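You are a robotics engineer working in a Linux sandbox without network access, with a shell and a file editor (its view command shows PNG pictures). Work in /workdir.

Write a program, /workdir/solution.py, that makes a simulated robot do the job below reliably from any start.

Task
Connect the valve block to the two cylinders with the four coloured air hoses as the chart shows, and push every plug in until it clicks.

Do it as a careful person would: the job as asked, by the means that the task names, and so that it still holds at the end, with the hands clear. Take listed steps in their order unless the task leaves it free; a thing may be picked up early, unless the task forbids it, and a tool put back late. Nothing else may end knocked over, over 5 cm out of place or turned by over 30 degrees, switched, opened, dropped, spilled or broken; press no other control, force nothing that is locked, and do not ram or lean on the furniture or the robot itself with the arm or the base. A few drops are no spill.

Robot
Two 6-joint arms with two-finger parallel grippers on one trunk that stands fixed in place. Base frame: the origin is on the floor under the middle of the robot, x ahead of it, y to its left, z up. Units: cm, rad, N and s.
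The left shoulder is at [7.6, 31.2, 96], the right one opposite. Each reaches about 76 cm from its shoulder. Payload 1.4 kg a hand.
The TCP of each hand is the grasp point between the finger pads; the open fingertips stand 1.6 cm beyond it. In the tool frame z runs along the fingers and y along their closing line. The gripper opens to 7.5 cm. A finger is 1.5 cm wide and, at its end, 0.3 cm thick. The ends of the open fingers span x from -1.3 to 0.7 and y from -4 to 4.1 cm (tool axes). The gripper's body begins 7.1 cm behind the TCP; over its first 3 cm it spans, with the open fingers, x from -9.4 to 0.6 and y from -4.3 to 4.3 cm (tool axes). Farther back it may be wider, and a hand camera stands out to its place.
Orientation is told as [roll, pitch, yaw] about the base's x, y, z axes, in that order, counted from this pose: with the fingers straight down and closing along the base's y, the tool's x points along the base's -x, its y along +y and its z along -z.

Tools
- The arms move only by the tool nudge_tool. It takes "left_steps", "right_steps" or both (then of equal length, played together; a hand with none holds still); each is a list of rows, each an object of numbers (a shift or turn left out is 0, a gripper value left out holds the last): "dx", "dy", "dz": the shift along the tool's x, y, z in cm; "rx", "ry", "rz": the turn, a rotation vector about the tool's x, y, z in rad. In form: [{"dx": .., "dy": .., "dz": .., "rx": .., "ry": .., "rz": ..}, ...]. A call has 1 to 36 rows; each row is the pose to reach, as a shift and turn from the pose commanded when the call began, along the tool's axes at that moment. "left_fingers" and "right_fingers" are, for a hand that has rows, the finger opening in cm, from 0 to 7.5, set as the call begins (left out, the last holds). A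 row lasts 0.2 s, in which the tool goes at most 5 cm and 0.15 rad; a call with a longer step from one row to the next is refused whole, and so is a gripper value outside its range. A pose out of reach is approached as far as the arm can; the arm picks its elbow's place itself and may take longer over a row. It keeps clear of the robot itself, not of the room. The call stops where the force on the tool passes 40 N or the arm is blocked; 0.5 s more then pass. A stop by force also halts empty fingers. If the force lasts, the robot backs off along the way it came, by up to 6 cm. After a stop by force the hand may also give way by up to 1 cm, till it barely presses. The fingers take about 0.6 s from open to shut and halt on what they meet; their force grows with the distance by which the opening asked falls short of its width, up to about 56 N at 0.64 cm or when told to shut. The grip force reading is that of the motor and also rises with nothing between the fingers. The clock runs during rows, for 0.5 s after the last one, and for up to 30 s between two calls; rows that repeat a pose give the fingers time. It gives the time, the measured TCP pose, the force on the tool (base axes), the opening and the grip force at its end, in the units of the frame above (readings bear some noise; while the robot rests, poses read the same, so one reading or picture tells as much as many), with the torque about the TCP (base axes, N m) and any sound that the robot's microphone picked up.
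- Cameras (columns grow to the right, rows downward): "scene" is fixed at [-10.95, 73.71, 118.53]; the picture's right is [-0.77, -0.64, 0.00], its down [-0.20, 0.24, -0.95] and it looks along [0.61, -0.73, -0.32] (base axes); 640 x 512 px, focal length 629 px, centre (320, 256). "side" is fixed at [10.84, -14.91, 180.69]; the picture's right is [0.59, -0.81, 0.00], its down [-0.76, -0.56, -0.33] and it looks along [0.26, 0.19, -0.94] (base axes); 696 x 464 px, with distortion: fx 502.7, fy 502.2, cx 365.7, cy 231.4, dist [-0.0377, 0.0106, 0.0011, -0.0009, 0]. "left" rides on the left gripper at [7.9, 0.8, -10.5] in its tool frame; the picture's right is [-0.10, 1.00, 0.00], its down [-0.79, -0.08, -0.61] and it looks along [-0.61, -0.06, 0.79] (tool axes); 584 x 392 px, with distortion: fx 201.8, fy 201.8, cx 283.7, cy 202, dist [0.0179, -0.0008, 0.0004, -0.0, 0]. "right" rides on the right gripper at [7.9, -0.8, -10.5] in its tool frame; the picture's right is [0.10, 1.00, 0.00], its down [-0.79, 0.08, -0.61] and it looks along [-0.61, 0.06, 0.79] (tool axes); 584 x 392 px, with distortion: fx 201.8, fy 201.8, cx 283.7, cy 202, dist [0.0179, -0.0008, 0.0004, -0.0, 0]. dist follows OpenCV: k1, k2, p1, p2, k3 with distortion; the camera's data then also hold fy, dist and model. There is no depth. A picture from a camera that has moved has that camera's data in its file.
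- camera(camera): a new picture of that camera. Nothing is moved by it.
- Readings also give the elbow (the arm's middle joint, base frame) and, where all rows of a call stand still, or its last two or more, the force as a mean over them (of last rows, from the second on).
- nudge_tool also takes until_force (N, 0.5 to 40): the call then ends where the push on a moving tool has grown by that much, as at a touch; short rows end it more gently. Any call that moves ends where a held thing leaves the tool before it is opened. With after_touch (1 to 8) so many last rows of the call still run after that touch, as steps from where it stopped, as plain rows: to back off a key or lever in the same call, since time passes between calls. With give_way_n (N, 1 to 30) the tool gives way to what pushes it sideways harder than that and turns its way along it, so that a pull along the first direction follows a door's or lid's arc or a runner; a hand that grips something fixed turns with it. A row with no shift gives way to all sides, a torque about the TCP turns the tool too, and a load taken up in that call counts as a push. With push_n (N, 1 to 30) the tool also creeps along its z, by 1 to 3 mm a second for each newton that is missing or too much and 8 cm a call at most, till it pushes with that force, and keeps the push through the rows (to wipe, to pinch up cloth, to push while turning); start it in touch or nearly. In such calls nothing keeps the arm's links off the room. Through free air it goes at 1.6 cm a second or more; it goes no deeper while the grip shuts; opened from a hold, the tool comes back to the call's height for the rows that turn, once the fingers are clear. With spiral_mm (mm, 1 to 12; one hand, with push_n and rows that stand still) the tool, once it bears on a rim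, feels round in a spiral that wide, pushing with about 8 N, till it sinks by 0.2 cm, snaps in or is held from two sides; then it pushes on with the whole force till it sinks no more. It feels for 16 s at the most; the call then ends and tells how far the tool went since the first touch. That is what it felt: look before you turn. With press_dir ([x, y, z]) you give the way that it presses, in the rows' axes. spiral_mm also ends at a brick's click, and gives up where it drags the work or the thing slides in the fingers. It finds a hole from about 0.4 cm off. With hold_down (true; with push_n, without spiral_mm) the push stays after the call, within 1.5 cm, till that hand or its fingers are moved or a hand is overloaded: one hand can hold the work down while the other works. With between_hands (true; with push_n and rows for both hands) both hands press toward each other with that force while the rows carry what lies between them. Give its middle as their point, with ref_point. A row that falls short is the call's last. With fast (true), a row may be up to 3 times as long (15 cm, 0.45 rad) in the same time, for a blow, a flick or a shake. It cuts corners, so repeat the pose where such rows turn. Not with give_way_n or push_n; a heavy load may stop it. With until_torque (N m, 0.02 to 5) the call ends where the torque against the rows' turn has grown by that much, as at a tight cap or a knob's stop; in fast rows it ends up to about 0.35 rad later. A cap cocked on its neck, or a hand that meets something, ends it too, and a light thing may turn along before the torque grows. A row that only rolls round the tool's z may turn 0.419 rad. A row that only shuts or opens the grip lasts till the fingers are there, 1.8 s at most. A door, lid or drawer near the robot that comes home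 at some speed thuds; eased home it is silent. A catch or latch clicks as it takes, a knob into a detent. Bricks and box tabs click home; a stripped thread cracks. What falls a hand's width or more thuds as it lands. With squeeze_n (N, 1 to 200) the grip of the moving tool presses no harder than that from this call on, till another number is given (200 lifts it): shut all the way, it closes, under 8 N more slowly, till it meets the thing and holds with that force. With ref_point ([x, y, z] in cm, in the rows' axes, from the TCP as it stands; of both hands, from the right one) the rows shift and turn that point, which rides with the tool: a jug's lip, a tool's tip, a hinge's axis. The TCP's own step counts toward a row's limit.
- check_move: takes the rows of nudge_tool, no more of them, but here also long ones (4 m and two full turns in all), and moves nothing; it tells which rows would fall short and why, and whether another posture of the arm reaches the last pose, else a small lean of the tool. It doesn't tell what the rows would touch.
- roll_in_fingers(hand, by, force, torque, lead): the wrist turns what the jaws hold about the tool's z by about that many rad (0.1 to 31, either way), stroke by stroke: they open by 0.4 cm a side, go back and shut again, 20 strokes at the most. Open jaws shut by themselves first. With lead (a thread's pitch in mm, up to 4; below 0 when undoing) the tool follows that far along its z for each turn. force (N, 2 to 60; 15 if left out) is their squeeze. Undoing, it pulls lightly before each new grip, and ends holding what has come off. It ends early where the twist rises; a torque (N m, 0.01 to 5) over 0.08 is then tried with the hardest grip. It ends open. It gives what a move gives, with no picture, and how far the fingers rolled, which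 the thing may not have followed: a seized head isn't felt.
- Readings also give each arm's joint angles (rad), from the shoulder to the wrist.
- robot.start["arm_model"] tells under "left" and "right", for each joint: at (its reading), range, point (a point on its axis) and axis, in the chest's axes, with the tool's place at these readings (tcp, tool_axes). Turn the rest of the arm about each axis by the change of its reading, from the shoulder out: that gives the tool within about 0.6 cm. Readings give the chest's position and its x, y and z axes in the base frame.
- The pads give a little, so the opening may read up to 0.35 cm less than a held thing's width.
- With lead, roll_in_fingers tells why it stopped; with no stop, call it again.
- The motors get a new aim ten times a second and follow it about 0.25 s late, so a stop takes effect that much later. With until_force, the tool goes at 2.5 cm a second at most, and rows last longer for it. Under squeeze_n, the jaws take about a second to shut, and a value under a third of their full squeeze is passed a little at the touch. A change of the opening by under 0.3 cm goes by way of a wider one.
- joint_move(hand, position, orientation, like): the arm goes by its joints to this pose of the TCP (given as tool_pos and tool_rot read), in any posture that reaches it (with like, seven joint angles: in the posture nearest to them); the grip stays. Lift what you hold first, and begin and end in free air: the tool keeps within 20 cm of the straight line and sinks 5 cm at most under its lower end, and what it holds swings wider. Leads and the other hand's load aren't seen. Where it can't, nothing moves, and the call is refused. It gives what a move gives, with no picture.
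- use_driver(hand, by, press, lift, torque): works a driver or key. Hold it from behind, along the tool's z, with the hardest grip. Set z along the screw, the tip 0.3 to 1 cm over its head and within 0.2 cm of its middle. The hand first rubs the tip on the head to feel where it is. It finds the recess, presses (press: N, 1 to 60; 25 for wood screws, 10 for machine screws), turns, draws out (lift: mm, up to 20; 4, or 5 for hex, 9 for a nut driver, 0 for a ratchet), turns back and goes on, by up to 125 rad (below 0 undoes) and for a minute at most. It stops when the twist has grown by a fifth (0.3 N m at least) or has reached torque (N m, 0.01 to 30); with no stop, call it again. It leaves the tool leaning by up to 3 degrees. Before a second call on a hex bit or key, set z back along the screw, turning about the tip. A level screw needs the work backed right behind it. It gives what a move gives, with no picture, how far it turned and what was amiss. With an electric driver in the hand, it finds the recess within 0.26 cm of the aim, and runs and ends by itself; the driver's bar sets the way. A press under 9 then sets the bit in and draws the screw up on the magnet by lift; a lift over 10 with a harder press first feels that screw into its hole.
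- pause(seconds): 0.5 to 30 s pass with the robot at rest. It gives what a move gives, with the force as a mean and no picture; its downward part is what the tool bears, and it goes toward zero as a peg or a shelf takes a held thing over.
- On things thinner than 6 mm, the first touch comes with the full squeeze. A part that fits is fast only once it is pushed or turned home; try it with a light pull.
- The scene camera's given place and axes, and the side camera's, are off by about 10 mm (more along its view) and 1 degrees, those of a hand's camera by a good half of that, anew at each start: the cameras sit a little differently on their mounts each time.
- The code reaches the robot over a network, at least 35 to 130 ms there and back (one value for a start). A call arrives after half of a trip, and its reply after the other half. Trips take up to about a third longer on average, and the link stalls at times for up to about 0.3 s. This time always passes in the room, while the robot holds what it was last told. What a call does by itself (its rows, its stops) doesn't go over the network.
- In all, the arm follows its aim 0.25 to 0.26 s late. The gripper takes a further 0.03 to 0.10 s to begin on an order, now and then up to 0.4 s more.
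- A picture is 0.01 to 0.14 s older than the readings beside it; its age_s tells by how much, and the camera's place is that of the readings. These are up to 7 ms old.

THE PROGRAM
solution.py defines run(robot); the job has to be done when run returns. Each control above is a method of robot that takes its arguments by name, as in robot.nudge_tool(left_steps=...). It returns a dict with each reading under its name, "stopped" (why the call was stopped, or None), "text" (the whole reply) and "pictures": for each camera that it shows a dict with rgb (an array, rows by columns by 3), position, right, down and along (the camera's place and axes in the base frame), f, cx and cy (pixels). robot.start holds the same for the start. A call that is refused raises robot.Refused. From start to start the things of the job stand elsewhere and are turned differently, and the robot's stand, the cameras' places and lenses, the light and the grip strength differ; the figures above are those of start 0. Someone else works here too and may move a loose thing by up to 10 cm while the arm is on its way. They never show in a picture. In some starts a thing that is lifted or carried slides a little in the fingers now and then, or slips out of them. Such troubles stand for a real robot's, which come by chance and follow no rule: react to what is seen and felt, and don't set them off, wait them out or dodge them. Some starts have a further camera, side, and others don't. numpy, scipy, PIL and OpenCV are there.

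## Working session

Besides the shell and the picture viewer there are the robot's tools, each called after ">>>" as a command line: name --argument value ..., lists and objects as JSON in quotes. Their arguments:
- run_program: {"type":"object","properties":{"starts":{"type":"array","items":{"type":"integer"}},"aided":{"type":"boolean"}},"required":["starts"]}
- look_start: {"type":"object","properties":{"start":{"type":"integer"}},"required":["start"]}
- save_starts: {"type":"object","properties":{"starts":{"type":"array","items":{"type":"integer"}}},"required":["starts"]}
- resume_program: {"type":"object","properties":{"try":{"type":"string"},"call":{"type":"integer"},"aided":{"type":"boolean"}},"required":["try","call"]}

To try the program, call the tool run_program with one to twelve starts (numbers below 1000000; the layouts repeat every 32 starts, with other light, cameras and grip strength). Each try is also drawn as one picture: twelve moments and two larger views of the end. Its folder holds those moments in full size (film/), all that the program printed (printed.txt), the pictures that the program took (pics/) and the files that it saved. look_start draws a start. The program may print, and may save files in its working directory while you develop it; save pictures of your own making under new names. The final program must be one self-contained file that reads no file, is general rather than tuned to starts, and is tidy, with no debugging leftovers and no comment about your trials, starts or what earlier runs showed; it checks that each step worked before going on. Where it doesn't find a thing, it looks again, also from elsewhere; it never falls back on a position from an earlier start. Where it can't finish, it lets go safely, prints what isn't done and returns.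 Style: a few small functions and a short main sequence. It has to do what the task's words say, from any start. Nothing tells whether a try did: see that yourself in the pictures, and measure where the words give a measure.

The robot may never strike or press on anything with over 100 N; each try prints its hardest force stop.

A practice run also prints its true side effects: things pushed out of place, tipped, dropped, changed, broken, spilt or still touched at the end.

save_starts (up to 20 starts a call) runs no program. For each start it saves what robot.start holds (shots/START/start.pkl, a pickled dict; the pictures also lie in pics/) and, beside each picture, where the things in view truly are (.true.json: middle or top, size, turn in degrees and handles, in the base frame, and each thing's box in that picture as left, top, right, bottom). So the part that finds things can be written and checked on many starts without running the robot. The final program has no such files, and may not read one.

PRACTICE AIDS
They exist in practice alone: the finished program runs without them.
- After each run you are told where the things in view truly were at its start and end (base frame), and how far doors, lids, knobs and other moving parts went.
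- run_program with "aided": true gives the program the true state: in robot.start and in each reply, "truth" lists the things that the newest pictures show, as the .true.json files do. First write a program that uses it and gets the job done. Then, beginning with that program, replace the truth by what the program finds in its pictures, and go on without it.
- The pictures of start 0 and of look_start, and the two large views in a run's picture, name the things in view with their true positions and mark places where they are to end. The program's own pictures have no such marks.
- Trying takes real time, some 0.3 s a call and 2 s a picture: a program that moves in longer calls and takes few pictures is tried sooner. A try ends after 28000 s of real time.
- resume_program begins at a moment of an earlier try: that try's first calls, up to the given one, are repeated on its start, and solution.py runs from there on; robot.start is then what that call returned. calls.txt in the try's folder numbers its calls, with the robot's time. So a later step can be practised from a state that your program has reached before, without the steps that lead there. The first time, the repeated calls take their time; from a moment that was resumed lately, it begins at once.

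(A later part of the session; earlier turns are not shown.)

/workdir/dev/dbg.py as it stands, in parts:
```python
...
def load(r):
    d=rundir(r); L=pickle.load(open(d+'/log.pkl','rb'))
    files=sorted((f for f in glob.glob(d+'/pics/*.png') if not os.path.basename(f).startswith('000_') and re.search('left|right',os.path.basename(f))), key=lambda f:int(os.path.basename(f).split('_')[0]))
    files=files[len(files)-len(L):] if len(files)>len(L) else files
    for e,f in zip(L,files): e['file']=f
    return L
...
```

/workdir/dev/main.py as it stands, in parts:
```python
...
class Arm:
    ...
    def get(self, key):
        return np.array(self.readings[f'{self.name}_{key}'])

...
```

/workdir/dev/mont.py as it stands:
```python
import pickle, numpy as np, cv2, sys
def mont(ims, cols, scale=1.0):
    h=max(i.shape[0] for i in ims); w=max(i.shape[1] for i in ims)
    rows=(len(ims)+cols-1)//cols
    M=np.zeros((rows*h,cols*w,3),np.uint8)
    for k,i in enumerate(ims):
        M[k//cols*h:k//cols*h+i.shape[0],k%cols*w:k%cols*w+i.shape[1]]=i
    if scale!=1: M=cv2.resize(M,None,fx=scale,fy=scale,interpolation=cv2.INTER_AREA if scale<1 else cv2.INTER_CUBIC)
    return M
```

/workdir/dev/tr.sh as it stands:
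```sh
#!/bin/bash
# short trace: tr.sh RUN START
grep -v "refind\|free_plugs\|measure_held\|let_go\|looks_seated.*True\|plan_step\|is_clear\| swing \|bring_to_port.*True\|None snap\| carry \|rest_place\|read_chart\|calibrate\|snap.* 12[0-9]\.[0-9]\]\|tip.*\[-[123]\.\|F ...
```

View /workdir/dev/out/a.png

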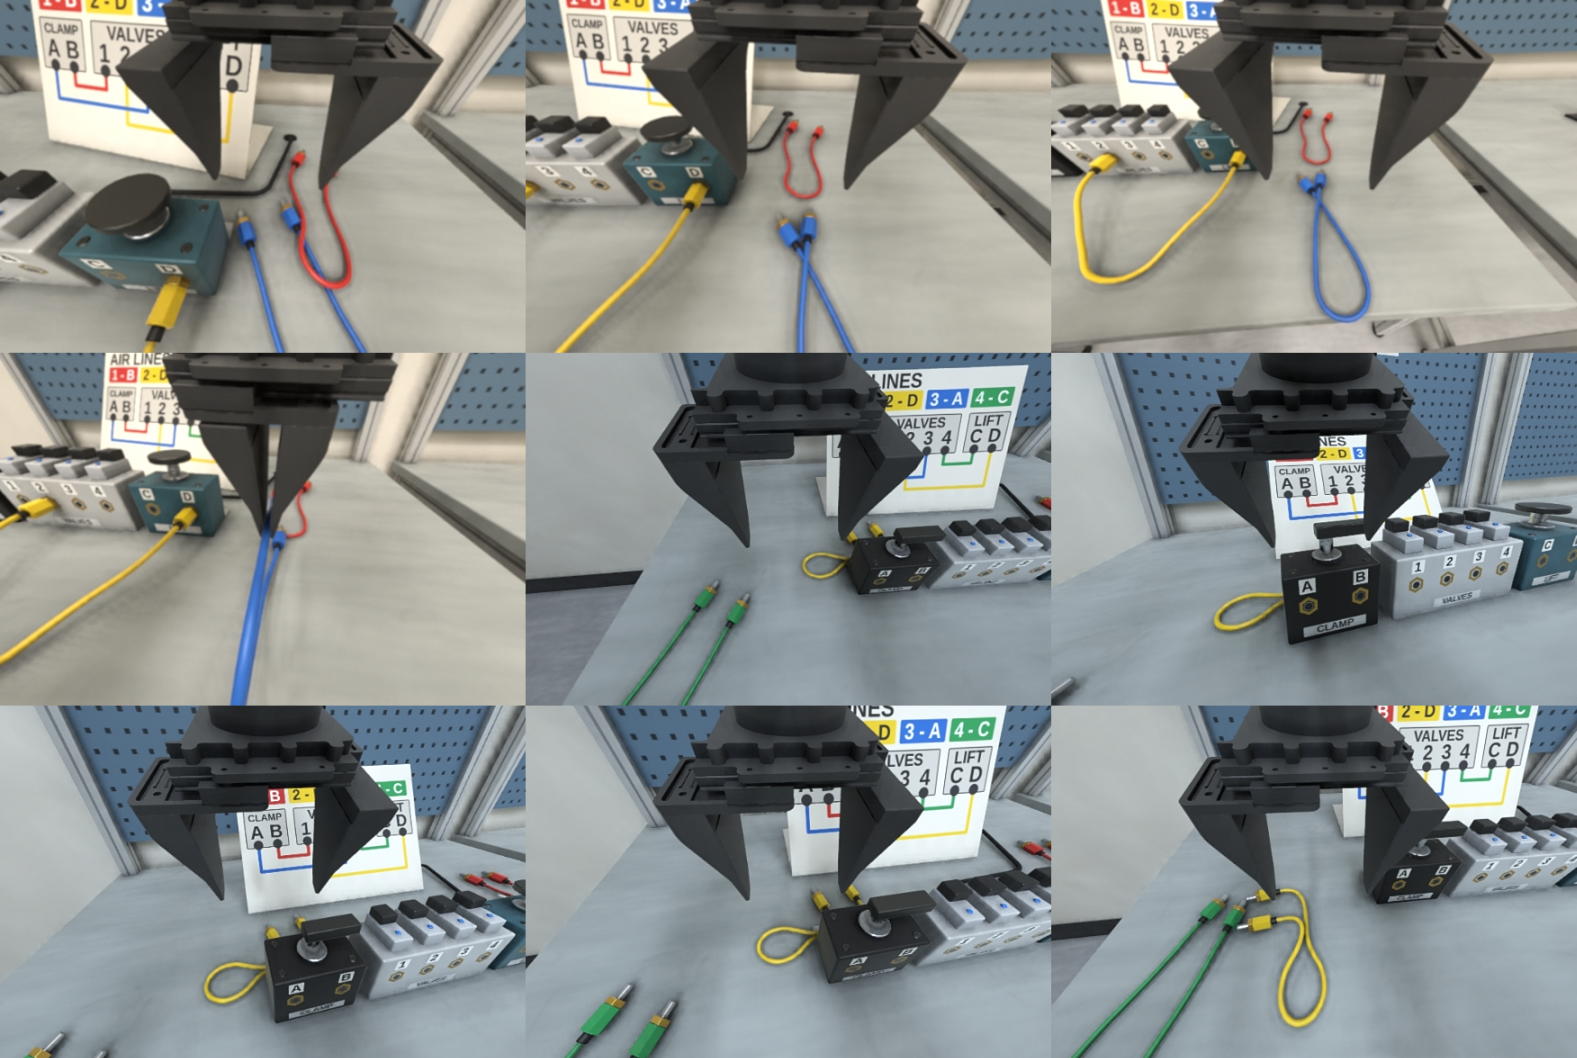

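```bash
cd /workdir/dev; cat > q.py <<'E'
from dbg import *
M=load((21,23))
last=None
for k,e in enumerate(M):
    if k<72: continue
    t=[tuple(t['centre']) for t in e['truth'] if t['name']=='blue plug' and abs(t['centre'][1]+4)<1.5]
    if t and t!=last: print(k,e['n'],e['stack'],t); last=t
print([t for t in M[-1]['truth'] if t['name']=='blue plug'])
E
python3 q.py; grep -n '!!' ../runs/021_start23/trace.txt | grep -v "None snap" | cut -c1-150; sed -n '/^20[4-9]/,/^224/p' ../runs/021_start23/trace.txt | cut -c1-170 | grep -v "free_plugs\|refind"
```

```text
75 210 ['connect', 'bring_to_port'] [(40.3, -3.6, 85.5)]
76 213 ['connect', 'plug_in', 'tip_in_port', 'measure_held'] [(41.9, -4.2, 78.7)]
77 216 ['connect', 'plug_in', 'tip_in_port', 'measure_held'] [(43.4, -3.9, 79.1)]
78 220 ['connect', 'plug_in', 'tip_in_port', 'measure_held'] [(45.3, -3.9, 78.7)]
79 222 ['connect', 'plug_in', 'tip_in_port', 'measure_held'] [(46.3, -4.1, 78.5)]
80 227 ['connect', 'locate'] [(46.9, -4.1, 78.5)]
119 366 ['connect', 'lay_down'] [(46.9, -4.0, 78.5)]
121 377 ['connect', 'lay_down'] [(46.8, -4.2, 78.7)]
122 383 ['connect', 'locate'] [(46.8, -4.1, 78.5)]
124 394 ['connect', 'locate'] [(46.8, -4.0, 78.5)]
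127 403 ['connect', 'lay_down'] [(46.8, -4.1, 78.5)]
129 414 ['connect', 'lay_down'] [(46.8, -4.2, 78.6)]
130 420 ['connect', 'locate'] [(46.8, -4.1, 78.5)]
131 425 ['connect', 'lay_down'] [(46.8, -4.2, 78.6)]
132 432 ['inspect'] [(46.8, -4.1, 78.5)]
134 440 ['connect', 'lay_down'] [(46.7, -4.2, 78.8)]
135 446 ['connect', 'locate'] [(46.6, -4.1, 78.5)]
136 451 ['connect', 'lay_down'] [(46.7, -4.0, 78.5)]
137 457 ['connect', 'locate'] [(46.6, -4.1, 78.4)]
143 490 ['connect', 'locate'] [(46.6, -4.0, 78.5)]
145 501 ['connect', 'locate'] [(46.6, -4.1, 78.4)]
152 523 ['connect', 'locate'] [(46.6, -4.0, 78.4)]
153 528 ['connect', 'lay_down'] [(46.6, -4.0, 78.5)]
162 560 ['connect', 'locate'] [(46.6, -4.0, 78.4)]
163 565 ['connect', 'lay_down'] [(46.6, -4.0, 78.5)]
171 593 ['connect', 'locate'] [(46.6, -4.0, 78.4)]
172 598 ['connect', 'lay_down'] [(46.6, -4.0, 78.5)]
178 620 ['connect', 'locate'] [(46.6, -4.0, 78.4)]
179 625 ['connect', 'lay_down'] [(46.6, -4.0, 78.5)]
185 648 ['inspect'] [(46.6, -4.0, 78.4)]
[{'name': 'blue plug', 'centre': [46.9, 16.8, 78.5], 'size': [1.8, 2.1, 5.4], 'yaw': -84.0, 'tilt': 90, 'foot_top_z': [77.5, 79.5]}, {'name': 'blue plug', 'centre': [46.6, -4.0, 78.4], 'size': [1.8, 2.1, 5.4], 'yaw': 83.0, 'tilt': 91, 'foot_top_z': [77.3, 79.6]}]
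109:172   274    !! ['carry'] stopped in row 11 (right hand): the held thing left the tool; the commanded pose is now the measured one thud
541:600   940    !! ['lay_down'] stopped in row 6 (right hand): the force on the tool passed its limit at 40 N (the readings are from after the stop);
204   312   measure_held right blue True -> pic74/5 held [ 0.57  0.02 -0.71] pitch 0.1 score 0.53 w 1.87
204   312  take  blue Plan(right <-3.6 -34.9 0.77 y4 p-0> lean 0.65 turn False at -0.5,0.0 3) -> True 
208   323    snap [ 42.7   0.3 114.6] yaw -0  TRUE (39.1,2.9,76.7 t17) (43.7,-0.2,115.4 t154)
209   326   swing right <-8.5 -2.1 12.00 y-177 p-37> 1.38 -> None 
211   330  bring_to_port  blue right 3 -> True 
213   331    measure_held right blue -> pic76/17 held [ 0.71  0.04 -0.76] pitch 0.3 score 0.50 w 1.87
213   331   tip_in_port right blue 3 -> [-2.92 -0.04  0.09]  TRUE (40.3,7.7,74.9 t90) (41.9,-4.2,78.7 t90)
216   333    measure_held right blue -> pic77/18 held [ 0.54  0.04 -0.7 ] pitch 0.4 score 0.55 w 1.87
216   333   tip_in_port right blue 3 -> [-1.52  0.16  0.52]  TRUE (40.4,7.7,74.9 t90) (43.4,-3.9,79.1 t91)
219   340   push from [-0.5  -0.05  0.11] F 5 -> False [ 0.4  1.2 -0.1]
220   340    measure_held right blue -> pic78/19 held [ 0.56  0.04 -0.7 ] pitch 0.6 score 0.57 w 1.87
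220   340   tip_in_port right blue 3 -> [0.35 0.24 0.06]  TRUE (40.8,7.9,74.9 t90) (45.3,-3.9,78.7 t90)
221   345   push from [ 0.48 -0.18  0.07] F 22 -> False [ 2.1 -0.3 -1. ]
222   345    measure_held right blue -> pic79/17 held [ 0.59  0.04 -0.71] pitch 0.7 score 0.57 w 1.87
222   345   tip_in_port right blue 3 -> [ 1.38  0.02 -0.12]  TRUE (41.1,8.1,74.9 t90) (46.3,-4.1,78.5 t90)
223   350    !! ['plug_in'] None snap
223   350   push from [ 1.36  0.02 -0.1 ] F 26 -> True [ 2.5  1.8 -2. ]
223   350  plug_in blue right 3 -> True 
225   353  let_go right -> None 
227   356  locate  blue -> [pic80/12 [<-7.1 10.1 0.67 y36 p-0>]] 
227   356   is_clear pic80/12 blue <-7.1 10.1 0.67 y36 p-0> -> True 
227   356   is_clear pic80/12 blue <-7.1 10.1 0.67 y36 p-0> -> True 
227   356  plan_step  blue pic80/12 [<-7.1 10.1 0.67 y36 p-0>] -> Plan(left <-7.1 10.1 0.67 y36 p-0> lean 0.65 turn False at -0.5,0.0 A) 
237   370   measure_held left blue True -> pic84/4 held [ 0.46 -0.05 -0.62] pitch -0.2 score 0.67 w 1.92
237   370  take  blue Plan(left <-7.1 10.1 0.67 y36 p-0> lean 0.65 turn False at -0.5,0.0 A) -> True 
238   373   carry left <-8.4 18.8 6.12 y178 p-37> -> None 
238   373  bring_to_port  blue left A -> True 
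240   374    measure_held left blue -> pic85/12 held [ 0.02 -0.01 -0.47] pitch -0.3 score 0.61 w 1.92
240   374   tip_in_port left blue A -> [-3.68 -0.05  0.22]  TRUE (42.0,16.7,78.6 t90) (46.9,-4.1,78.5 t91)
243   377    measure_held left blue -> pic86/14 held [ 0.43 -0.06 -0.59] pitch -0.2 score 0.62 w 1.92
243   377   tip_in_port left blue A -> [-0.84 -0.38  0.24]  TRUE (44.4,16.5,78.7 t91) (46.9,-4.1,78.5 t91)
246   384   push from [-0.52  0.1   0.35] F 5 -> False [-2.5  0.5 -1. ]
247   384    measure_held left blue -> pic87/13 held [ 0.3  -0.05 -0.55] pitch -0.2 score 0.58 w 1.92
247   384   tip_in_port left blue A -> [ 0.6  -0.02  0.05]  TRUE (46.0,16.8,78.5 t90) (46.9,-4.1,78.5 t91)
248   389    !! ['plug_in'] None snap
248   389   push from [0.69 0.15 0.07] F 22 -> True [-1.7  0.8  1.2]
248   389  plug_in blue left A -> True 
250   392  let_go left -> None 
250   392 connect  blue -> None 
253   398  locate  red -> [pic88/0 [<18.4 -33.6 0.71 y-4 p-0> <18.2 -39.7 0.75 y-5 p-1>]] 
253   398   is_clear pic88/0 red <18.4 -33.6 0.71 y-4 p-0> -> True 
253   398   is_clear pic88/0 red <18.2 -39.7 0.75 y-5 p-1> -> True 
253   398   is_clear pic88/0 red <18.2 -39.7 0.75 y-5 p-1> -> True 
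253   398   is_clear pic88/0 red <18.4 -33.6 0.71 y-4 p-0> -> True 
253   398  plan_step  red pic88/0 [<18.4 -33.6 0.71 y-4 p-0> <18.2 -39.7 0.75 y-5 p-1>] -> Plan(right <18.2 -39.7 0.75 y-5 p-1> lean 0.65 turn False at -0.5,0.0 1) 
262   406   measure_held right red True -> pic92/0 held [ 0.62  0.02 -0.58] pitch 0.2 score 0.53 w 1.9
262   406  take  red Plan(right <18.2 -39.7 0.75 y-5 p-1> lean 0.65 turn False at -0.5,0.0 1) -> True 
266   419    snap [ 42.7   6.2 114.5] yaw -0  TRUE (39.0,7.8,76.6 t21) (43.8,5.7,115.6 t153)
267   422   swing right <-8.5 6.3 12.00 y-178 p-37> 7.45 -> None 
269   425  bring_to_port  red right 1 -> True 
271   427    measure_held right red -> pic94/15 held [ 0.98  0.05 -0.69] pitch 0.2 score 0.51 w 1.9
271   427   tip_in_port right red 1 -> [-2.72 -0.15  0.13]  TRUE (41.6,11.5,75.0 t90) (42.3,4.1,78.7 t90)
274   429    measure_held right red -> pic95/13 held [ 0.95  0.04 -0.68] pitch 0.3 score 0.52 w 1.9
274   429   tip_in_port right red 1 -> [-1.57  0.18  0.2 ]  TRUE (41.9,11.6,74.9 t90) (43.5,4.4,78.7 t90)
277   436   push from [-0.4  -0.08  0.45] F 5 -> False [ 2.1  2.  -0.1]
278   436    measure_held right red -> pic96/11 held [ 1.02  0.04 -0.7 ] pitch 0.4 score 0.51 w 1.9
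278   436   tip_in_port right red 1 -> [ 0.87  0.02 -0.06]  TRUE (43.8,12.9,74.9 t90) (45.8,4.3,78.5 t90)
279   441    !! ['plug_in'] None snap
279   441   push from [ 1.01 -0.17 -0.04] F 22 -> True [ 2.7  1.5 -0.9]
279   441  plug_in red right 1 -> True 
281   444  let_go right -> None 
284   451  locate  red -> [pic97/12 [<-4.0 15.2 0.79 y16 p0>]] 
284   451   is_clear pic97/12 red <-4.0 15.2 0.79 y16 p0> -> True 
284   451   is_clear pic97/12 red <-4.0 15.2 0.79 y16 p0> -> True 
284   451  plan_step  red pic97/12 [<-4.0 15.2 0.79 y16 p0>] -> Plan(left <-4.0 15.2 0.79 y16 p0> lean 0.65 turn False at -0.5,0.0 B) 
293   460   measure_held left red True -> pic101/4 held [ 1.28 -0.05 -0.93] pitch 0.2 score 0.58 w 1.88
293   460  take  red Plan(left <-4.0 15.2 0.79 y16 p0> lean 0.65 turn False at -0.5,0.0 B) -> True 
294   462   carry left <-9.2 13.1 6.42 y171 p-36> -> None 
294   462  bring_to_port  red left B -> True 
296   464    measure_held left red -> pic102/13 held [ 1.15 -0.06 -0.89] pitch 0.1 score 0.53 w 1.88
296   464   tip_in_port left red B -> [-3.21  0.04  0.12]  TRUE (41.8,11.3,78.7 t90) (46.9,4.3,78.5 t90)
299   466    measure_held left red -> pic103/12 held [ 1.13 -0.05 -0.9 ] pitch -0.0 score 0.55 w 1.84
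299   466   tip_in_port left red B -> [-1.36 -0.18  0.28]  TRUE (43.6,11.1,78.9 t90) (46.9,4.3,78.5 t90)
302   472   push from [-0.55  0.01  0.25] F 5 -> False [-3.3  1.1  0.4]
303   472    measure_held left red -> pic104/9 held [ 0.71  0.   -0.74] pitch -0.1 score 0.53 w 1.84
303   472   tip_in_port left red B -> [ 0.4  -0.02  0.04]  TRUE (45.8,11.2,78.5 t90) (46.9,4.3,78.5 t90)
304   477    !! ['plug_in'] None snap
304   477   push from [0.45 0.17 0.06] F 22 -> True [-2.4  1.9  0.6]
304   477  plug_in red left B -> True 
306   480  let_go left -> None 
306   480 connect  red -> None 
308   483  locate  green -> [pic105/2 [<-0.4 43.0 0.72 y-18 p1> <1.4 46.6 0.78 y-28 p1>]] 
308   483   is_clear pic105/2 green <-0.4 43.0 0.72 y-18 p1> -> False 
308   483   is_clear pic105/2 green <1.4 46.6 0.78 y-28 p1> -> False 
308   483   is_clear pic105/2 green <1.4 46.6 0.78 y-28 p1> -> False 
308   483   is_clear pic105/2 green <-0.4 43.0 0.72 y-18 p1> -> False 
308   483  plan_step  green pic105/2 [<-0.4 43.0 0.72 y-18 p1> <1.4 46.6 0.78 y-28 p1>] -> Plan(left <-0.4 43.0 0.90 y-18 p1> lean 0.29 turn False at -4.2,-0.0 None) 
311   490  take  green Plan(left <-0.4 43.0 0.90 y-18 p1> lean 0.29 turn False at -4.2,-0.0 None) -> True 
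311   490   rest_place  green left <-4.2 -0.0 0.56 y-180 p-16> -> <-4.0 31.0 1.10 y0 p0> 
312   493   carry left <-8.2 31.0 11.00 y-180 p-16> -> None 
313   493   rest_place  green left <-4.2 -0.0 0.56 y-180 p-16> pic106/7 -> <-4.0 31.0 1.10 y0 p0> 
317   499   let_go left -> None 
317   499  lay_down  green left <-4.2 -0.0 0.56 y-180 p-16> -> None 
319   501  locate  green -> [pic107/8 [<-4.6 40.1 0.74 y13 p1> <-4.2 31.0 0.82 y1 p0>]] 
319   501   is_clear pic107/8 green <-4.6 40.1 0.74 y13 p1> -> False 
319   501   is_clear pic107/8 green <-4.2 31.0 0.82 y1 p0> -> True 
319   501   is_clear pic107/8 green <-4.6 40.1 0.74 y13 p1> -> False 
319   501   is_clear pic107/8 green <-4.2 31.0 0.82 y1 p0> -> True 
319   501  plan_step  green pic107/8 [<-4.6 40.1 0.74 y13 p1> <-4.2 31.0 0.82 y1 p0>] -> Plan(left <-4.2 31.0 0.82 y1 p0> lean 0.75 turn False at -0.5,0.0 C) 
328   509   measure_held left green True -> pic111/6 held [ 0.21 -0.02 -0.6 ] pitch -5.5 score 0.48 w 1.9
328   509  take  green Plan(left <-4.2 31.0 0.82 y1 p0> lean 0.75 turn False at -0.5,0.0 C) -> True 
332   521    snap [ 42.4 -15.  114.5] yaw 0  TRUE (39.8,-9.6,76.6 t21) (43.9,-14.2,115.0 t148)
333   524   swing left <-8.2 -13.2 12.00 y179 p-43> -12.05 -> None 
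335   527  bring_to_port  green left C -> True 
337   528    measure_held left green -> pic113/8 held [ 0.39 -0.06 -0.67] pitch -5.5 score 0.57 w 1.9
337   528   tip_in_port left green C -> [-2.7   0.12  0.02]  TRUE (41.4,-6.4,75.0 t82) (42.3,-15.0,78.5 t90)
340   531    measure_held left green -> pic114/10 held [ 0.32 -0.05 -0.66] pitch -5.5 score 0.55 w 1.9
340   531   tip_in_port left green C -> [-1.5  -0.27  0.52]  TRUE (41.5,-6.2,75.0 t83) (43.6,-15.4,79.0 t91)
343   537   push from [-0.35  0.02  0.25] F 5 -> False [-4.5  6.2  1.3]
344   537    measure_held left green -> pic115/11 held [-0.05  0.   -0.5 ] pitch -5.4 score 0.59 w 1.9
344   537   tip_in_port left green C -> [ 0.68 -0.04  0.11]  TRUE (40.9,-3.6,75.0 t84) (46.2,-15.2,78.5 t91)
345   542    !! ['plug_in'] None snap
345   542   push from [0.78 0.16 0.1 ] F 22 -> True [ 1.5 -1.8 -0.2]
345   542  plug_in green left C -> True 
347   545  let_go left -> None 
349   547  locate  green -> [pic116/10 [<-7.5 -1.9 0.85 y30 p-0>]] 
349   547   is_clear pic116/10 green <-7.5 -1.9 0.85 y30 p-0> -> False 
349   547   is_clear pic116/10 green <-7.5 -1.9 0.85 y30 p-0> -> False 
349   547  plan_step  green pic116/10 [<-7.5 -1.9 0.85 y30 p-0>] -> Plan(right <-7.5 -1.9 0.90 y30 p-0> lean 0.31 turn False at -5.0,-0.1 None) 
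353   560  take  green Plan(right <-7.5 -1.9 0.90 y30 p-0> lean 0.31 turn False at -5.0,-0.1 None) -> True 
353   560   rest_place  green right <-5.0 -0.1 0.46 y-180 p-18> -> <-8.0 -7.7 1.10 y0 p0> 
354   562   carry right <-13.0 -7.8 11.00 y-180 p-18> -> None 
355   562   rest_place  green right <-5.0 -0.1 0.46 y-180 p-18> pic117/11 -> <-8.0 -4.7 1.10 y0 p0> 
359   569   let_go right -> None 
359   569  lay_down  green right <-5.0 -0.1 0.46 y-180 p-18> -> None 
361   571  locate  green -> [pic118/8 [<-5.8 -1.2 0.72 y30 p-3>]] 
361   571   is_clear pic118/8 green <-5.8 -1.2 0.72 y30 p-3> -> False 
361   571   is_clear pic118/8 green <-5.8 -1.2 0.72 y30 p-3> -> False 
361   571  plan_step  green pic118/8 [<-5.8 -1.2 0.72 y30 p-3>] -> Plan(right <-5.8 -1.2 0.90 y30 p-3> lean 0.35 turn False at -4.3,0.1 None) 
364   577  take  green Plan(right <-5.8 -1.2 0.90 y30 p-3> lean 0.35 turn False at -4.3,0.1 None) -> True 
364   577   rest_place  green right <-4.3 0.1 0.30 y-180 p-20> -> <-8.0 -7.7 1.10 y0 p0> 
365   580   carry right <-12.3 -7.6 11.00 y-180 p-20> -> None 
366   580   rest_place  green right <-4.3 0.1 0.30 y-180 p-20> pic119/11 -> <-8.0 -4.7 1.10 y0 p0> 
370   586   let_go right -> None 
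370   586  lay_down  green right <-4.3 0.1 0.30 y-180 p-20> -> None 
372   588  locate  green -> [pic120/8 [<-6.8 -0.6 0.82 y35 p-3>]] 
372   588   is_clear pic120/8 green <-6.8 -0.6 0.82 y35 p-3> -> False 
372   588   is_clear pic120/8 green <-6.8 -0.6 0.82 y35 p-3> -> False 
372   588  plan_step  green pic120/8 [<-6.8 -0.6 0.82 y35 p-3>] -> Plan(right <-6.8 -0.6 0.90 y35 p-3> lean 0.34 turn False at -4.4,0.1 None) 
375   594  take  green Plan(right <-6.8 -0.6 0.90 y35 p-3> lean 0.34 turn False at -4.4,0.1 None) -> True 
375   594   rest_place  green right <-4.4 0.1 0.31 y-179 p-20> -> <-8.0 -7.7 1.10 y0 p0> 
376   597   carry right <-12.4 -7.6 11.00 y-179 p-20> -> None 
377   597   rest_place  green right <-4.4 0.1 0.31 y-179 p-20> pic121/9 -> <-8.0 -4.7 1.10 y0 p0> 
381   604   let_go right -> None 
381   604  lay_down  green right <-4.4 0.1 0.31 y-179 p-20> -> None 
383   606  locate  green -> [pic122/8 [<-8.2 -1.4 0.76 y40 p-3>]] 
383   606   is_clear pic122/8 green <-8.2 -1.4 0.76 y40 p-3> -> False 
383   606   is_clear pic122/8 green <-8.2 -1.4 0.76 y40 p-3> -> False 
383   606  plan_step  green pic122/8 [<-8.2 -1.4 0.76 y40 p-3>] -> Plan(right <-8.2 -1.4 0.90 y40 p-3> lean 0.35 turn False at -4.2,-0.1 None) 
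386   612  take  green Plan(right <-8.2 -1.4 0.90 y40 p-3> lean 0.35 turn False at -4.2,-0.1 None) -> True 
386   612   rest_place  green right <-4.2 -0.1 0.28 y-178 p-20> -> <-8.0 -7.7 1.10 y0 p0> 
387   615   carry right <-12.2 -7.8 11.00 y-178 p-20> -> None 
388   615   rest_place  green right <-4.2 -0.1 0.28 y-178 p-20> pic123/11 -> <-8.0 -4.7 1.10 y0 p0> 
392   622   let_go right -> None 
392   622  lay_down  green right <-4.2 -0.1 0.28 y-178 p-20> -> None 
398   627  locate  green -> [pic126/6 [<-6.2 -0.6 0.74 y34 p-2>]] 
398   627   is_clear pic126/6 green <-6.2 -0.6 0.74 y34 p-2> -> False 
398   627   is_clear pic126/6 green <-6.2 -0.6 0.74 y34 p-2> -> False 
< truncated lines 192-225 >
...lue 3 -> True 
432   684  looks_seated pic132/12 blue A -> True 
432   684 inspect  -> None 
432   684 connect  yellow -> None 
432   684 connect  blue -> None 
432   684 connect  red -> None 
434   687  locate  green -> [pic133/9 [<-9.3 -2.3 0.89 y53 p-1>]] 
434   687   is_clear pic133/9 green <-9.3 -2.3 0.89 y53 p-1> -> False 
434   687   is_clear pic133/9 green <-9.3 -2.3 0.89 y53 p-1> -> False 
434   687  plan_step  green pic133/9 [<-9.3 -2.3 0.89 y53 p-1>] -> Plan(right <-9.3 -2.3 0.90 y53 p-1> lean 0.31 turn False at -4.0,0.1 None) 
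438   699  take  green Plan(right <-9.3 -2.3 0.90 y53 p-1> lean 0.31 turn False at -4.0,0.1 None) -> True 
438   699   rest_place  green right <-4.0 0.1 0.44 y169 p-18> -> <-8.0 -7.7 1.10 y0 p0> 
439   702   carry right <-12.0 -7.6 11.00 y169 p-18> -> None 
440   702   rest_place  green right <-4.0 0.1 0.44 y169 p-18> pic134/9 -> <-8.0 -4.7 1.10 y0 p0> 
444   709   let_go right -> None 
444   709  lay_down  green right <-4.0 0.1 0.44 y169 p-18> -> None 
446   711  locate  green -> [pic135/8 [<-4.9 -2.9 0.64 y27 p-6>]] 
446   711   is_clear pic135/8 green <-4.9 -2.9 0.64 y27 p-6> -> False 
446   711   is_clear pic135/8 green <-4.9 -2.9 0.64 y27 p-6> -> False 
446   711  plan_step  green pic135/8 [<-4.9 -2.9 0.64 y27 p-6>] -> Plan(right <-4.9 -2.9 0.90 y27 p-6> lean 0.40 turn False at -3.9,0.1 None) 
449   717  take  green Plan(right <-4.9 -2.9 0.90 y27 p-6> lean 0.40 turn False at -3.9,0.1 None) -> True 
449   717   rest_place  green right <-3.9 0.1 0.11 y176 p-23> -> <-8.0 -7.7 1.10 y0 p0> 
450   720   carry right <-11.9 -7.6 11.00 y176 p-23> -> None 
451   720   rest_place  green right <-3.9 0.1 0.11 y176 p-23> pic136/11 -> <-11.0 -3.2 1.10 y0 p0> 
455   726   let_go right -> None 
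455   726  lay_down  green right <-3.9 0.1 0.11 y176 p-23> -> None 
457   728  locate  green -> [pic137/6 [<-12.3 -0.1 0.81 y57 p-2>]] 
457   728   is_clear pic137/6 green <-12.3 -0.1 0.81 y57 p-2> -> False 
457   728   is_clear pic137/6 green <-12.3 -0.1 0.81 y57 p-2> -> False 
457   728  plan_step  green pic137/6 [<-12.3 -0.1 0.81 y57 p-2>] -> Plan(right <-12.3 -0.1 0.90 y57 p-2> lean 0.34 turn False at -8.8,0.4 None) 
460   735  take  green Plan(right <-12.3 -0.1 0.90 y57 p-2> lean 0.34 turn False at -8.8,0.4 None) -> True 
460   735   rest_place  green right <-8.8 0.4 0.14 y177 p-20> -> <-8.0 -7.7 1.10 y0 p0> 
461   738   carry right <-16.8 -7.3 11.00 y177 p-20> -> None 
462   738   rest_place  green right <-8.8 0.4 0.14 y177 p-20> pic138/11 -> <-11.0 -3.2 1.10 y-29 p0> 
466   744   let_go right -> None 
466   744  lay_down  green right <-8.8 0.4 0.14 y177 p-20> -> None 
468   748  locate  green -> [pic139/7 [<-11.8 -1.0 1.79 y38 p8>]] 
468   748   is_clear pic139/7 green <-11.8 -1.0 1.79 y38 p8> -> False 
468   748   is_clear pic139/7 green <-11.8 -1.0 1.79 y38 p8> -> False 
468   748  plan_step  green pic139/7 [<-11.8 -1.0 1.79 y38 p8>] -> Plan(right <-11.8 -1.0 1.79 y38 p8> lean 0.17 turn False at -8.1,0.4 None) 
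471   754  take  green Plan(right <-11.8 -1.0 1.79 y38 p8> lean 0.17 turn False at -8.1,0.4 None) -> True 
471   754   rest_place  green right <-8.1 0.4 0.68 y178 p-10> -> <-8.0 -7.7 1.10 y0 p0> 
472   758   carry right <-16.1 -7.3 11.00 y178 p-10> -> None 
473   758   rest_place  green right <-8.1 0.4 0.68 y178 p-10> pic140/9 -> <-8.0 -6.2 1.10 y29 p0> 
477   764   let_go right -> None 
477   764  lay_down  green right <-8.1 0.4 0.68 y178 p-10> -> None 
479   766  locate  green -> [pic141/8 [<-7.1 -6.4 0.64 y4 p-5>]] 
479   766   is_clear pic141/8 green <-7.1 -6.4 0.64 y4 p-5> -> False 
479   766   is_clear pic141/8 green <-7.1 -6.4 0.64 y4 p-5> -> False 
479   766  plan_step  green pic141/8 [<-7.1 -6.4 0.64 y4 p-5>] -> Plan(right <-7.1 -6.4 0.90 y4 p-5> lean 0.34 turn False at -10.3,0.1 None) 
482   772  take  green Plan(right <-7.1 -6.4 0.90 y4 p-5> lean 0.34 turn False at -10.3,0.1 None) -> True 
482   772   rest_place  green right <-10.3 0.1 -0.44 y-147 p-22> -> <-7.2 -6.2 1.10 y4 p0> 
483   775   carry right <-17.5 -6.9 11.00 y-143 p-22> -> None 
484   775   rest_place  green right <-10.3 0.1 -0.44 y-147 p-22> pic142/7 -> <-7.4 -6.4 1.10 y4 p0> 
488   782   let_go right -> None 
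488   782  lay_down  green right <-10.3 0.1 -0.44 y-147 p-22> -> None 
490   784  locate  green -> [pic143/8 [<-9.8 -2.6 0.80 y32 p-4>]] 
490   784   is_clear pic143/8 green <-9.8 -2.6 0.80 y32 p-4> -> False 
490   784   is_clear pic143/8 green <-9.8 -2.6 0.80 y32 p-4> -> False 
490   784  plan_step  green pic143/8 [<-9.8 -2.6 0.80 y32 p-4>] -> Plan(right <-9.8 -2.6 0.90 y32 p-4> lean 0.36 turn False at -3.8,0.2 None) 
493   790  take  green Plan(right <-9.8 -2.6 0.90 y32 p-4> lean 0.36 turn False at -3.8,0.2 None) -> True 
493   790   rest_place  green right <-3.8 0.2 0.26 y178 p-21> -> <-8.0 -7.7 1.10 y0 p0> 
494   793   carry right <-11.8 -7.5 11.00 y178 p-21> -> None 
495   793   rest_place  green right <-3.8 0.2 0.26 y178 p-21> pic144/10 -> <-11.0 -3.2 1.10 y0 p0> 
499   800   let_go right -> None 
499   800  lay_down  green right <-3.8 0.2 0.26 y178 p-21> -> None 
501   802  locate  green -> [pic145/6 [<-10.8 -3.7 1.81 y23 p8>]] 
501   802   is_clear pic145/6 green <-10.8 -3.7 1.81 y23 p8> -> True 
501   802   is_clear pic145/6 green <-10.8 -3.7 1.81 y23 p8> -> True 
501   802  plan_step  green pic145/6 [<-10.8 -3.7 1.81 y23 p8>] -> Plan(right <-10.8 -3.7 1.81 y23 p8> lean 0.65 turn False at -0.5,0.0 4) 
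505   807   let_go right -> None 
505   807  take  green Plan(right <-10.8 -3.7 1.81 y23 p8> lean 0.65 turn False at -0.5,0.0 4) -> False 
507   810  locate  green -> [pic147/6 [<-10.7 -3.7 1.70 y22 p8>]] 
507   810   is_clear pic147/6 green <-10.7 -3.7 1.70 y22 p8> -> True 
507   810   is_clear pic147/6 green <-10.7 -3.7 1.70 y22 p8> -> True 
507   810  plan_step  green pic147/6 [<-10.7 -3.7 1.70 y22 p8>] -> Plan(right <-10.7 -3.7 1.70 y22 p8> lean 0.30 turn False at -0.3,0.0 None) 
515   817  take  green Plan(right <-10.7 -3.7 1.70 y22 p8> lean 0.30 turn False at -0.3,0.0 None) -> True 
515   817   rest_place  green right <-0.3 0.0 0.70 y180 p-17> -> <-8.0 -7.7 1.10 y0 p0> 
516   819   carry right <-8.3 -7.7 11.00 y180 p-17> -> None 
517   819   rest_place  green right <-0.3 0.0 0.70 y180 p-17> pic151/8 -> <-11.0 -3.2 1.10 y0 p0> 
521   826   let_go right -> None 
521   826  lay_down  green right <-0.3 0.0 0.70 y180 p-17> -> None 
523   828  locate  green -> [pic152/6 [<-10.6 -2.3 0.68 y37 p-4>]] 
523   828   is_clear pic152/6 green <-10.6 -2.3 0.68 y37 p-4> -> False 
523   828   is_clear pic152/6 green <-10.6 -2.3 0.68 y37 p-4> -> False 
523   828  plan_step  green pic152/6 [<-10.6 -2.3 0.68 y37 p-4>] -> Plan(right <-10.6 -2.3 0.90 y37 p-4> lean 0.36 turn False at -8.0,0.7 None) 
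526   834  take  green Plan(right <-10.6 -2.3 0.90 y37 p-4> lean 0.36 turn False at -8.0,0.7 None) -> True 
526   834   rest_place  green right <-8.0 0.7 -0.00 y173 p-21> -> <-10.6 -2.1 1.10 y37 p0> 
527   836   carry right <-17.4 -6.3 11.00 y-150 p-21> -> None 
528   836   rest_place  green right <-8.0 0.7 -0.00 y173 p-21> pic153/7 -> <-10.7 -2.2 1.10 y37 p0> 
532   843   let_go right -> None 
532   843  lay_down  green right <-8.0 0.7 -0.00 y173 p-21> -> None 
532   843 connect  green -> None 
535   850  looks_seated pic154/11 red 1 -> True 
535   850  looks_seated pic154/11 red B -> True 
535   850  looks_seated pic154/11 yellow 2 -> True 
535   850  looks_seated pic154/11 yellow D -> True 
535   850  looks_seated pic154/11 green C -> True 
535   850  looks_seated pic154/11 blue 3 -> True 
535   850  looks_seated pic154/11 blue A -> True 
535   850 inspect  -> None 
535   850 connect  yellow -> None 
535   850 connect  blue -> None 
535   850 connect  red -> None 
537   852  locate  green -> [pic155/10 [<-10.8 -2.9 2.15 y34 p2>]] 
537   852   is_clear pic155/10 green <-10.8 -2.9 2.15 y34 p2> -> True 
537   852   is_clear pic155/10 green <-10.8 -2.9 2.15 y34 p2> -> True 
537   852  plan_step  green pic155/10 [<-10.8 -2.9 2.15 y34 p2>] -> Plan(right <-10.8 -2.9 2.15 y34 p2> lean 0.65 turn False at -0.5,0.0 4) 
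542   863   let_go right -> None 
542   863  take  green Plan(right <-10.8 -2.9 2.15 y34 p2> lean 0.65 turn False at -0.5,0.0 4) -> False 
544   865  locate  green -> [pic157/7 [<-10.5 -1.9 2.04 y35 p7>]] 
544   865   is_clear pic157/7 green <-10.5 -1.9 2.04 y35 p7> -> True 
544   865   is_clear pic157/7 green <-10.5 -1.9 2.04 y35 p7> -> True 
544   865  plan_step  green pic157/7 [<-10.5 -1.9 2.04 y35 p7>] -> Plan(right <-10.5 -1.9 2.04 y35 p7> lean 0.30 turn False at -0.3,0.0 None) 
552   872  take  green Plan(right <-10.5 -1.9 2.04 y35 p7> lean 0.30 turn False at -0.3,0.0 None) -> True 
552   872   rest_place  green right <-0.3 0.0 0.70 y180 p-17> -> <-8.0 -7.7 1.10 y0 p0> 
553   875   carry right <-8.3 -7.7 11.00 y180 p-17> -> None 
554   875   rest_place  green right <-0.3 0.0 0.70 y180 p-17> pic161/8 -> <-11.0 -3.2 1.10 y0 p0> 
558   882   let_go right -> None 
558   882  lay_down  green right <-0.3 0.0 0.70 y180 p-17> -> None 
560   884  locate  green -> [pic162/7 [<-10.5 -2.7 0.73 y34 p-4>]] 
560   884   is_clear pic162/7 green <-10.5 -2.7 0.73 y34 p-4> -> False 
560   884   is_clear pic162/7 green <-10.5 -2.7 0.73 y34 p-4> -> False 
560   884  plan_step  green pic162/7 [<-10.5 -2.7 0.73 y34 p-4>] -> Plan(right <-10.5 -2.7 0.90 y34 p-4> lean 0.37 turn False at -7.9,0.5 None) 
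563   890  take  green Plan(right <-10.5 -2.7 0.90 y34 p-4> lean 0.37 turn False at -7.9,0.5 None) -> True 
563   890   rest_place  green right <-7.9 0.5 -0.03 y176 p-21> -> <-10.4 -2.6 1.10 y34 p0> 
564   892   carry right <-17.3 -6.5 11.00 y-150 p-21> -> None 
565   892   rest_place  green right <-7.9 0.5 -0.03 y176 p-21> pic163/7 -> <-10.7 -2.8 1.10 y34 p0> 
569   899   let_go right -> None 
569   899  lay_down  green right <-7.9 0.5 -0.03 y176 p-21> -> None 
571   901  locate  green -> [pic164/7 [<-10.6 -1.9 1.97 y35 p8>]] 
571   901   is_clear pic164/7 green <-10.6 -1.9 1.97 y35 p8> -> True 
571   901   is_clear pic164/7 green <-10.6 -1.9 1.97 y35 p8> -> True 
571   901  plan_step  green pic164/7 [<-10.6 -1.9 1.97 y35 p8>] -> Plan(right <-10.6 -1.9 1.97 y35 p8> lean 0.75 turn False at -0.5,0.0 4) 
575   907   let_go right -> None 
575   907  take  green Plan(right <-10.6 -1.9 1.97 y35 p8> lean 0.75 turn False at -0.5,0.0 4) -> False 
577   909  locate  green -> [pic166/8 [<-10.6 -2.0 2.00 y36 p8>]] 
577   909   is_clear pic166/8 green <-10.6 -2.0 2.00 y36 p8> -> True 
577   909   is_clear pic166/8 green <-10.6 -2.0 2.00 y36 p8> -> True 
577   909  plan_step  green pic166/8 [<-10.6 -2.0 2.00 y36 p8>] -> Plan(right <-10.6 -2.0 2.00 y36 p8> lean 0.30 turn False at -0.3,0.0 None) 
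585   916  take  green Plan(right <-10.6 -2.0 2.00 y36 p8> lean 0.30 turn False at -0.3,0.0 None) -> True 
585   916   rest_place  green right <-0.3 0.0 0.70 y180 p-17> -> <-8.0 -7.7 1.10 y0 p0> 
586   919   carry right <-8.3 -7.7 11.00 y180 p-17> -> None 
587   919   rest_place  green right <-0.3 0.0 0.70 y180 p-17> pic170/8 -> <-11.0 -3.2 1.10 y0 p0> 
591   926   let_go right -> None 
591   926  lay_down  green right <-0.3 0.0 0.70 y180 p-17> -> None 
593   928  locate  green -> [pic171/6 [<-10.6 -2.7 0.74 y33 p-4>]] 
593   928   is_clear pic171/6 green <-10.6 -2.7 0.74 y33 p-4> -> False 
593   928   is_clear pic171/6 green <-10.6 -2.7 0.74 y33 p-4> -> False 
593   928  plan_step  green pic171/6 [<-10.6 -2.7 0.74 y33 p-4>] -> Plan(right <-10.6 -2.7 0.90 y33 p-4> lean 0.37 turn False at -7.8,0.4 None) 
596   934  take  green Plan(right <-10.6 -2.7 0.90 y33 p-4> lean 0.37 turn False at -7.8,0.4 None) -> True 
596   934   rest_place  green right <-7.8 0.4 -0.03 y177 p-21> -> <-10.6 -2.5 1.10 y34 p0> 
597   936   carry right <-17.3 -6.5 11.00 y-150 p-21> -> None 
598   936   rest_place  green right <-7.8 0.4 -0.03 y177 p-21> pic172/7 -> <-10.8 -2.6 1.10 y33 p0> 
600   940    !! ['lay_down'] stopped in row 6 (right hand): the force on the tool passed its limit at 40 N (the readings are from after the stop); the commanded pose is n
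602   944   let_go right -> None 
602   944  lay_down  green right <-7.8 0.4 -0.03 y177 p-21> -> None 
604   946  locate  green -> [pic173/7 [<-10.6 -1.8 1.92 y37 p7>]] 
604   946   is_clear pic173/7 green <-10.6 -1.8 1.92 y37 p7> -> True 
604   946   is_clear pic173/7 green <-10.6 -1.8 1.92 y37 p7> -> True 
604   946  plan_step  green pic173/7 [<-10.6 -1.8 1.92 y37 p7>] -> Plan(right <-10.6 -1.8 1.92 y37 p7> lean 0.30 turn False at -0.3,0.0 None) 
612   953  take  green Plan(right <-10.6 -1.8 1.92 y37 p7> lean 0.30 turn False at -0.3,0.0 None) -> True 
612   953   rest_place  green right <-0.3 0.0 0.70 y180 p-17> -> <-8.0 -7.7 1.10 y0 p0> 
613   956   carry right <-8.3 -7.7 11.00 y180 p-17> -> None 
614   956   rest_place  green right <-0.3 0.0 0.70 y180 p-17> pic177/8 -> <-11.0 -3.2 1.10 y0 p0> 
618   963   let_go right -> None 
618   963  lay_down  green right <-0.3 0.0 0.70 y180 p-17> -> None 
620   964  locate  green -> [pic178/7 [<-10.4 -3.0 0.75 y33 p-4>]] 
620   964   is_clear pic178/7 green <-10.4 -3.0 0.75 y33 p-4> -> False 
620   964   is_clear pic178/7 green <-10.4 -3.0 0.75 y33 p-4> -> False 
620   964  plan_step  green pic178/7 [<-10.4 -3.0 0.75 y33 p-4>] -> Plan(right <-10.4 -3.0 0.90 y33 p-4> lean 0.37 turn False at -8.0,0.5 None) 
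623   970  take  green Plan(right <-10.4 -3.0 0.90 y33 p-4> lean 0.37 turn False at -8.0,0.5 None) -> True 
623   970   rest_place  green right <-8.0 0.5 -0.05 y177 p-21> -> <-10.4 -3.0 1.10 y33 p0> 
624   973   carry right <-17.4 -6.9 11.00 y-150 p-21> -> None 
625   973   rest_place  green right <-8.0 0.5 -0.05 y177 p-21> pic179/7 -> <-10.6 -3.0 1.10 y33 p0> 
629   980   let_go right -> None 
629   980  lay_down  green right <-8.0 0.5 -0.05 y177 p-21> -> None 
631   982  locate  green -> [pic180/6 [<-10.5 -2.0 1.94 y36 p7>]] 
631   982   is_clear pic180/6 green <-10.5 -2.0 1.94 y36 p7> -> True 
631   982   is_clear pic180/6 green <-10.5 -2.0 1.94 y36 p7> -> True 
631   982  plan_step  green pic180/6 [<-10.5 -2.0 1.94 y36 p7>] -> Plan(right <-10.5 -2.0 1.94 y36 p7> lean 0.30 turn False at -0.3,0.0 None) 
639   989  take  green Plan(right <-10.5 -2.0 1.94 y36 p7> lean 0.30 turn False at -0.3,0.0 None) -> True 
639   989   rest_place  green right <-0.3 0.0 0.70 y180 p-17> -> <-8.0 -7.7 1.10 y0 p0> 
640   992   carry right <-8.3 -7.7 11.00 y180 p-17> -> None 
641   992   rest_place  green right <-0.3 0.0 0.70 y180 p-17> pic184/8 -> <-11.0 -3.2 1.10 y0 p0> 
645   999   let_go right -> None 
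645   999  lay_down  green right <-0.3 0.0 0.70 y180 p-17> -> None 
645   999 connect  green -> None 
648  1006  looks_seated pic185/12 red 1 -> True 
648  1006  looks_seated pic185/12 red B -> True 
648  1006  looks_seated pic185/12 yellow 2 -> True 
648  1006  looks_seated pic185/12 yellow D -> True 
648  1006  looks_seated pic185/12 green C -> True 
648  1006  looks_seated pic185/12 blue 3 -> True 
648  1006  looks_seated pic185/12 blue A -> True 
648  1006 inspect  -> None 
```

```bash
cd /workdir
python3 - <<'E'
import json,glob
for n in range(32):
    f=glob.glob(f'/workdir/shots/{n}/pics/*scene.true.json') or glob.glob(f'/workdir/shots/{n}/*scene*.true.json') or glob.glob(f'/workdir/shots/{n}/**/*.true.json',recursive=True)
    ts=[]
    for g in glob.glob(f'/workdir/shots/{n}/**/*.true.json',recursive=True):
        d=json.load(open(g)); ts+= d if isinstance(d,list) else d.get('things',[])
    b=[t for t in ts if 'valve' in t['name']]
    print(n, b[0].get('centre') if b else {t['name'] for t in ts}, end='; ')
E
echo; dev/tr.sh 20 1 | grep -v "push from\|tip \|snap" | grep green | cut -c1-120 | head -20
```

```text
0 {'red air hose', 'blue air hose', 'yellow plug', 'red plug', 'blue plug', 'yellow air hose', 'green plug', 'green air hose'}; 1 {'red air hose', 'blue air hose', 'yellow plug', 'red plug', 'blue plug', 'yellow air hose', 'green plug', 'green air hose'}; 2 {'red air hose', 'blue air hose', 'yellow plug', 'red plug', 'blue plug', 'yellow air hose', 'green plug', 'green air hose'}; 3 {'red air hose', 'blue air hose', 'yellow plug', 'red plug', 'blue plug', 'yellow air hose', 'green plug', 'green air hose'}; 4 {'red air hose', 'blue air hose', 'yellow plug', 'red plug', 'blue plug', 'yellow air hose', 'green plug', 'green air hose'}; 5 {'red air hose',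 'blue air hose', 'yellow plug', 'red plug', 'blue plug', 'yellow air hose', 'green plug', 'green air hose'}; 6 {'red air hose', 'blue air hose', 'yellow plug', 'red plug', 'blue plug', 'yellow air hose', 'green plug', 'green air hose'}; 7 {'red air hose', 'blue air hose', 'yellow plug', 'red plug', 'blue plug', 'yellow air hose', 'green plug', 'green air hose'}; 8 {'red air hose', 'blue air hose', 'yellow plug', 'red plug', 'blue plug', 'yellow air hose', 'green plug', 'green air hose'}; 9 {'red air hose', 'blue air hose', 'yellow plug', 'red plug', 'blue plug', 'yellow air hose', 'green plug', 'green air hose'}; 10 {'red air hose', 'blue air hose', 'yellow plug', 'red plug', 'blue plug', 'yellow air hose', 'green plug', 'green air hose'}; 11 {'red air hose', 'blue air hose', 'yellow plug', 'red plug', 'blue plug', 'yellow air hose', 'green plug', 'green air hose'}; 12 {'red air hose', 'blue air hose', 'yellow plug', 'red plug', 'blue plug', 'yellow air hose', 'green plug', 'green air hose'}; 13 {'red air hose', 'blue air hose', 'yellow plug', 'red plug', 'blue plug', 'yellow air hose', 'green plug', 'green air hose'}; 14 {'red air hose', 'blue air hose', 'yellow plug', 'red plug', 'blue plug', 'yellow air hose', 'green plug', 'green air hose'}; 15 {'red air hose', 'blue air hose', 'yellow plug', 'red plug', 'blue plug', 'yellow air hose', 'green plug', 'green air hose'}; 16 {'red air hose', 'blue air hose', 'yellow plug', 'red plug', 'blue plug', 'yellow air hose', 'green plug', 'green air hose'}; 17 {'red air hose', 'blue air hose', 'yellow plug', 'red plug', 'blue plug', 'yellow air hose', 'green plug', 'green air hose'}; 18 {'red air hose', 'blue air hose', 'yellow plug', 'red plug', 'blue plug', 'yellow air hose', 'green plug', 'green air hose'}; 19 {'red air hose',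 'blue air hose', 'yellow plug', 'red plug', 'blue plug', 'yellow air hose', 'green plug', 'green air hose'}; 20 {'red air hose', 'blue air hose', 'yellow plug', 'red plug', 'blue plug', 'yellow air hose', 'green plug', 'green air hose'}; 21 {'red air hose', 'blue air hose', 'yellow plug', 'red plug', 'blue plug', 'yellow air hose', 'green plug', 'green air hose'}; 22 {'red air hose', 'blue air hose', 'yellow plug', 'red plug', 'blue plug', 'yellow air hose', 'green plug', 'green air hose'}; 23 {'red air hose', 'blue air hose', 'yellow plug', 'red plug', 'blue plug', 'yellow air hose', 'green plug', 'green air hose'}; 24 {'red air hose', 'blue air hose', 'yellow plug', 'red plug', 'blue plug', 'yellow air hose', 'green plug', 'green air hose'}; 25 {'red air hose', 'blue air hose', 'yellow plug', 'red plug', 'blue plug', 'yellow air hose', 'green plug', 'green air hose'}; 26 {'red air hose', 'blue air hose', 'yellow plug', 'red plug', 'blue plug', 'yellow air hose', 'green plug', 'green air hose'}; 27 {'red air hose', 'blue air hose', 'yellow plug', 'red plug', 'blue plug', 'yellow air hose', 'green plug', 'green air hose'}; 28 {'red air hose', 'blue air hose', 'yellow plug', 'red plug', 'blue plug', 'yellow air hose', 'green plug', 'green air hose'}; 29 {'red air hose', 'blue air hose', 'yellow plug', 'red plug', 'blue plug', 'yellow air hose', 'green plug', 'green air hose'}; 30 {'red air hose', 'blue air hose', 'yellow plug', 'red plug', 'blue plug', 'yellow air hose', 'green plug', 'green air hose'}; 31 {'red air hose', 'blue air hose', 'yellow plug', 'red plug', 'blue plug', 'yellow air hose', 'green plug', 'green air hose'}; 
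307   429  locate  green -> [<12.4 42.9 0.83 y-25 p-0> <9.8 37.2 0.76 y-25 p-1>] 
307   429  plan_insertion  green [<12.4 42.9 0.83 y-25 p-0> <9.8 37.2 0.76 y-25 p-1>] -> Plan(L <12.4 42.9 0.83 y-25 p-0
316   438  take  green Plan(L <12.4 42.9 0.83 y-25 p-0> lean 0.65 back 0.5 4) -> True 
333   470  plug_in green L 4 -> True 
338   480  locate  green -> [<-3.8 -13.7 0.69 y-13 p0>] 
338   480  plan_insertion  green [<-3.8 -13.7 0.69 y-13 p0>] -> Plan(R <-3.8 -13.7 0.69 y-13 p0> lean 0.65 back 0.5 C) 
347   488  take  green Plan(R <-3.8 -13.7 0.69 y-13 p0> lean 0.65 back 0.5 C) -> True 
358   507  plug_in green R C -> True 
360   509  plan_insertion  green [] -> None 
360   509  plan_move  green [] -> None 
401   565  plan_insertion  green [] -> None 
401   565  plan_move  green [] -> None 
```

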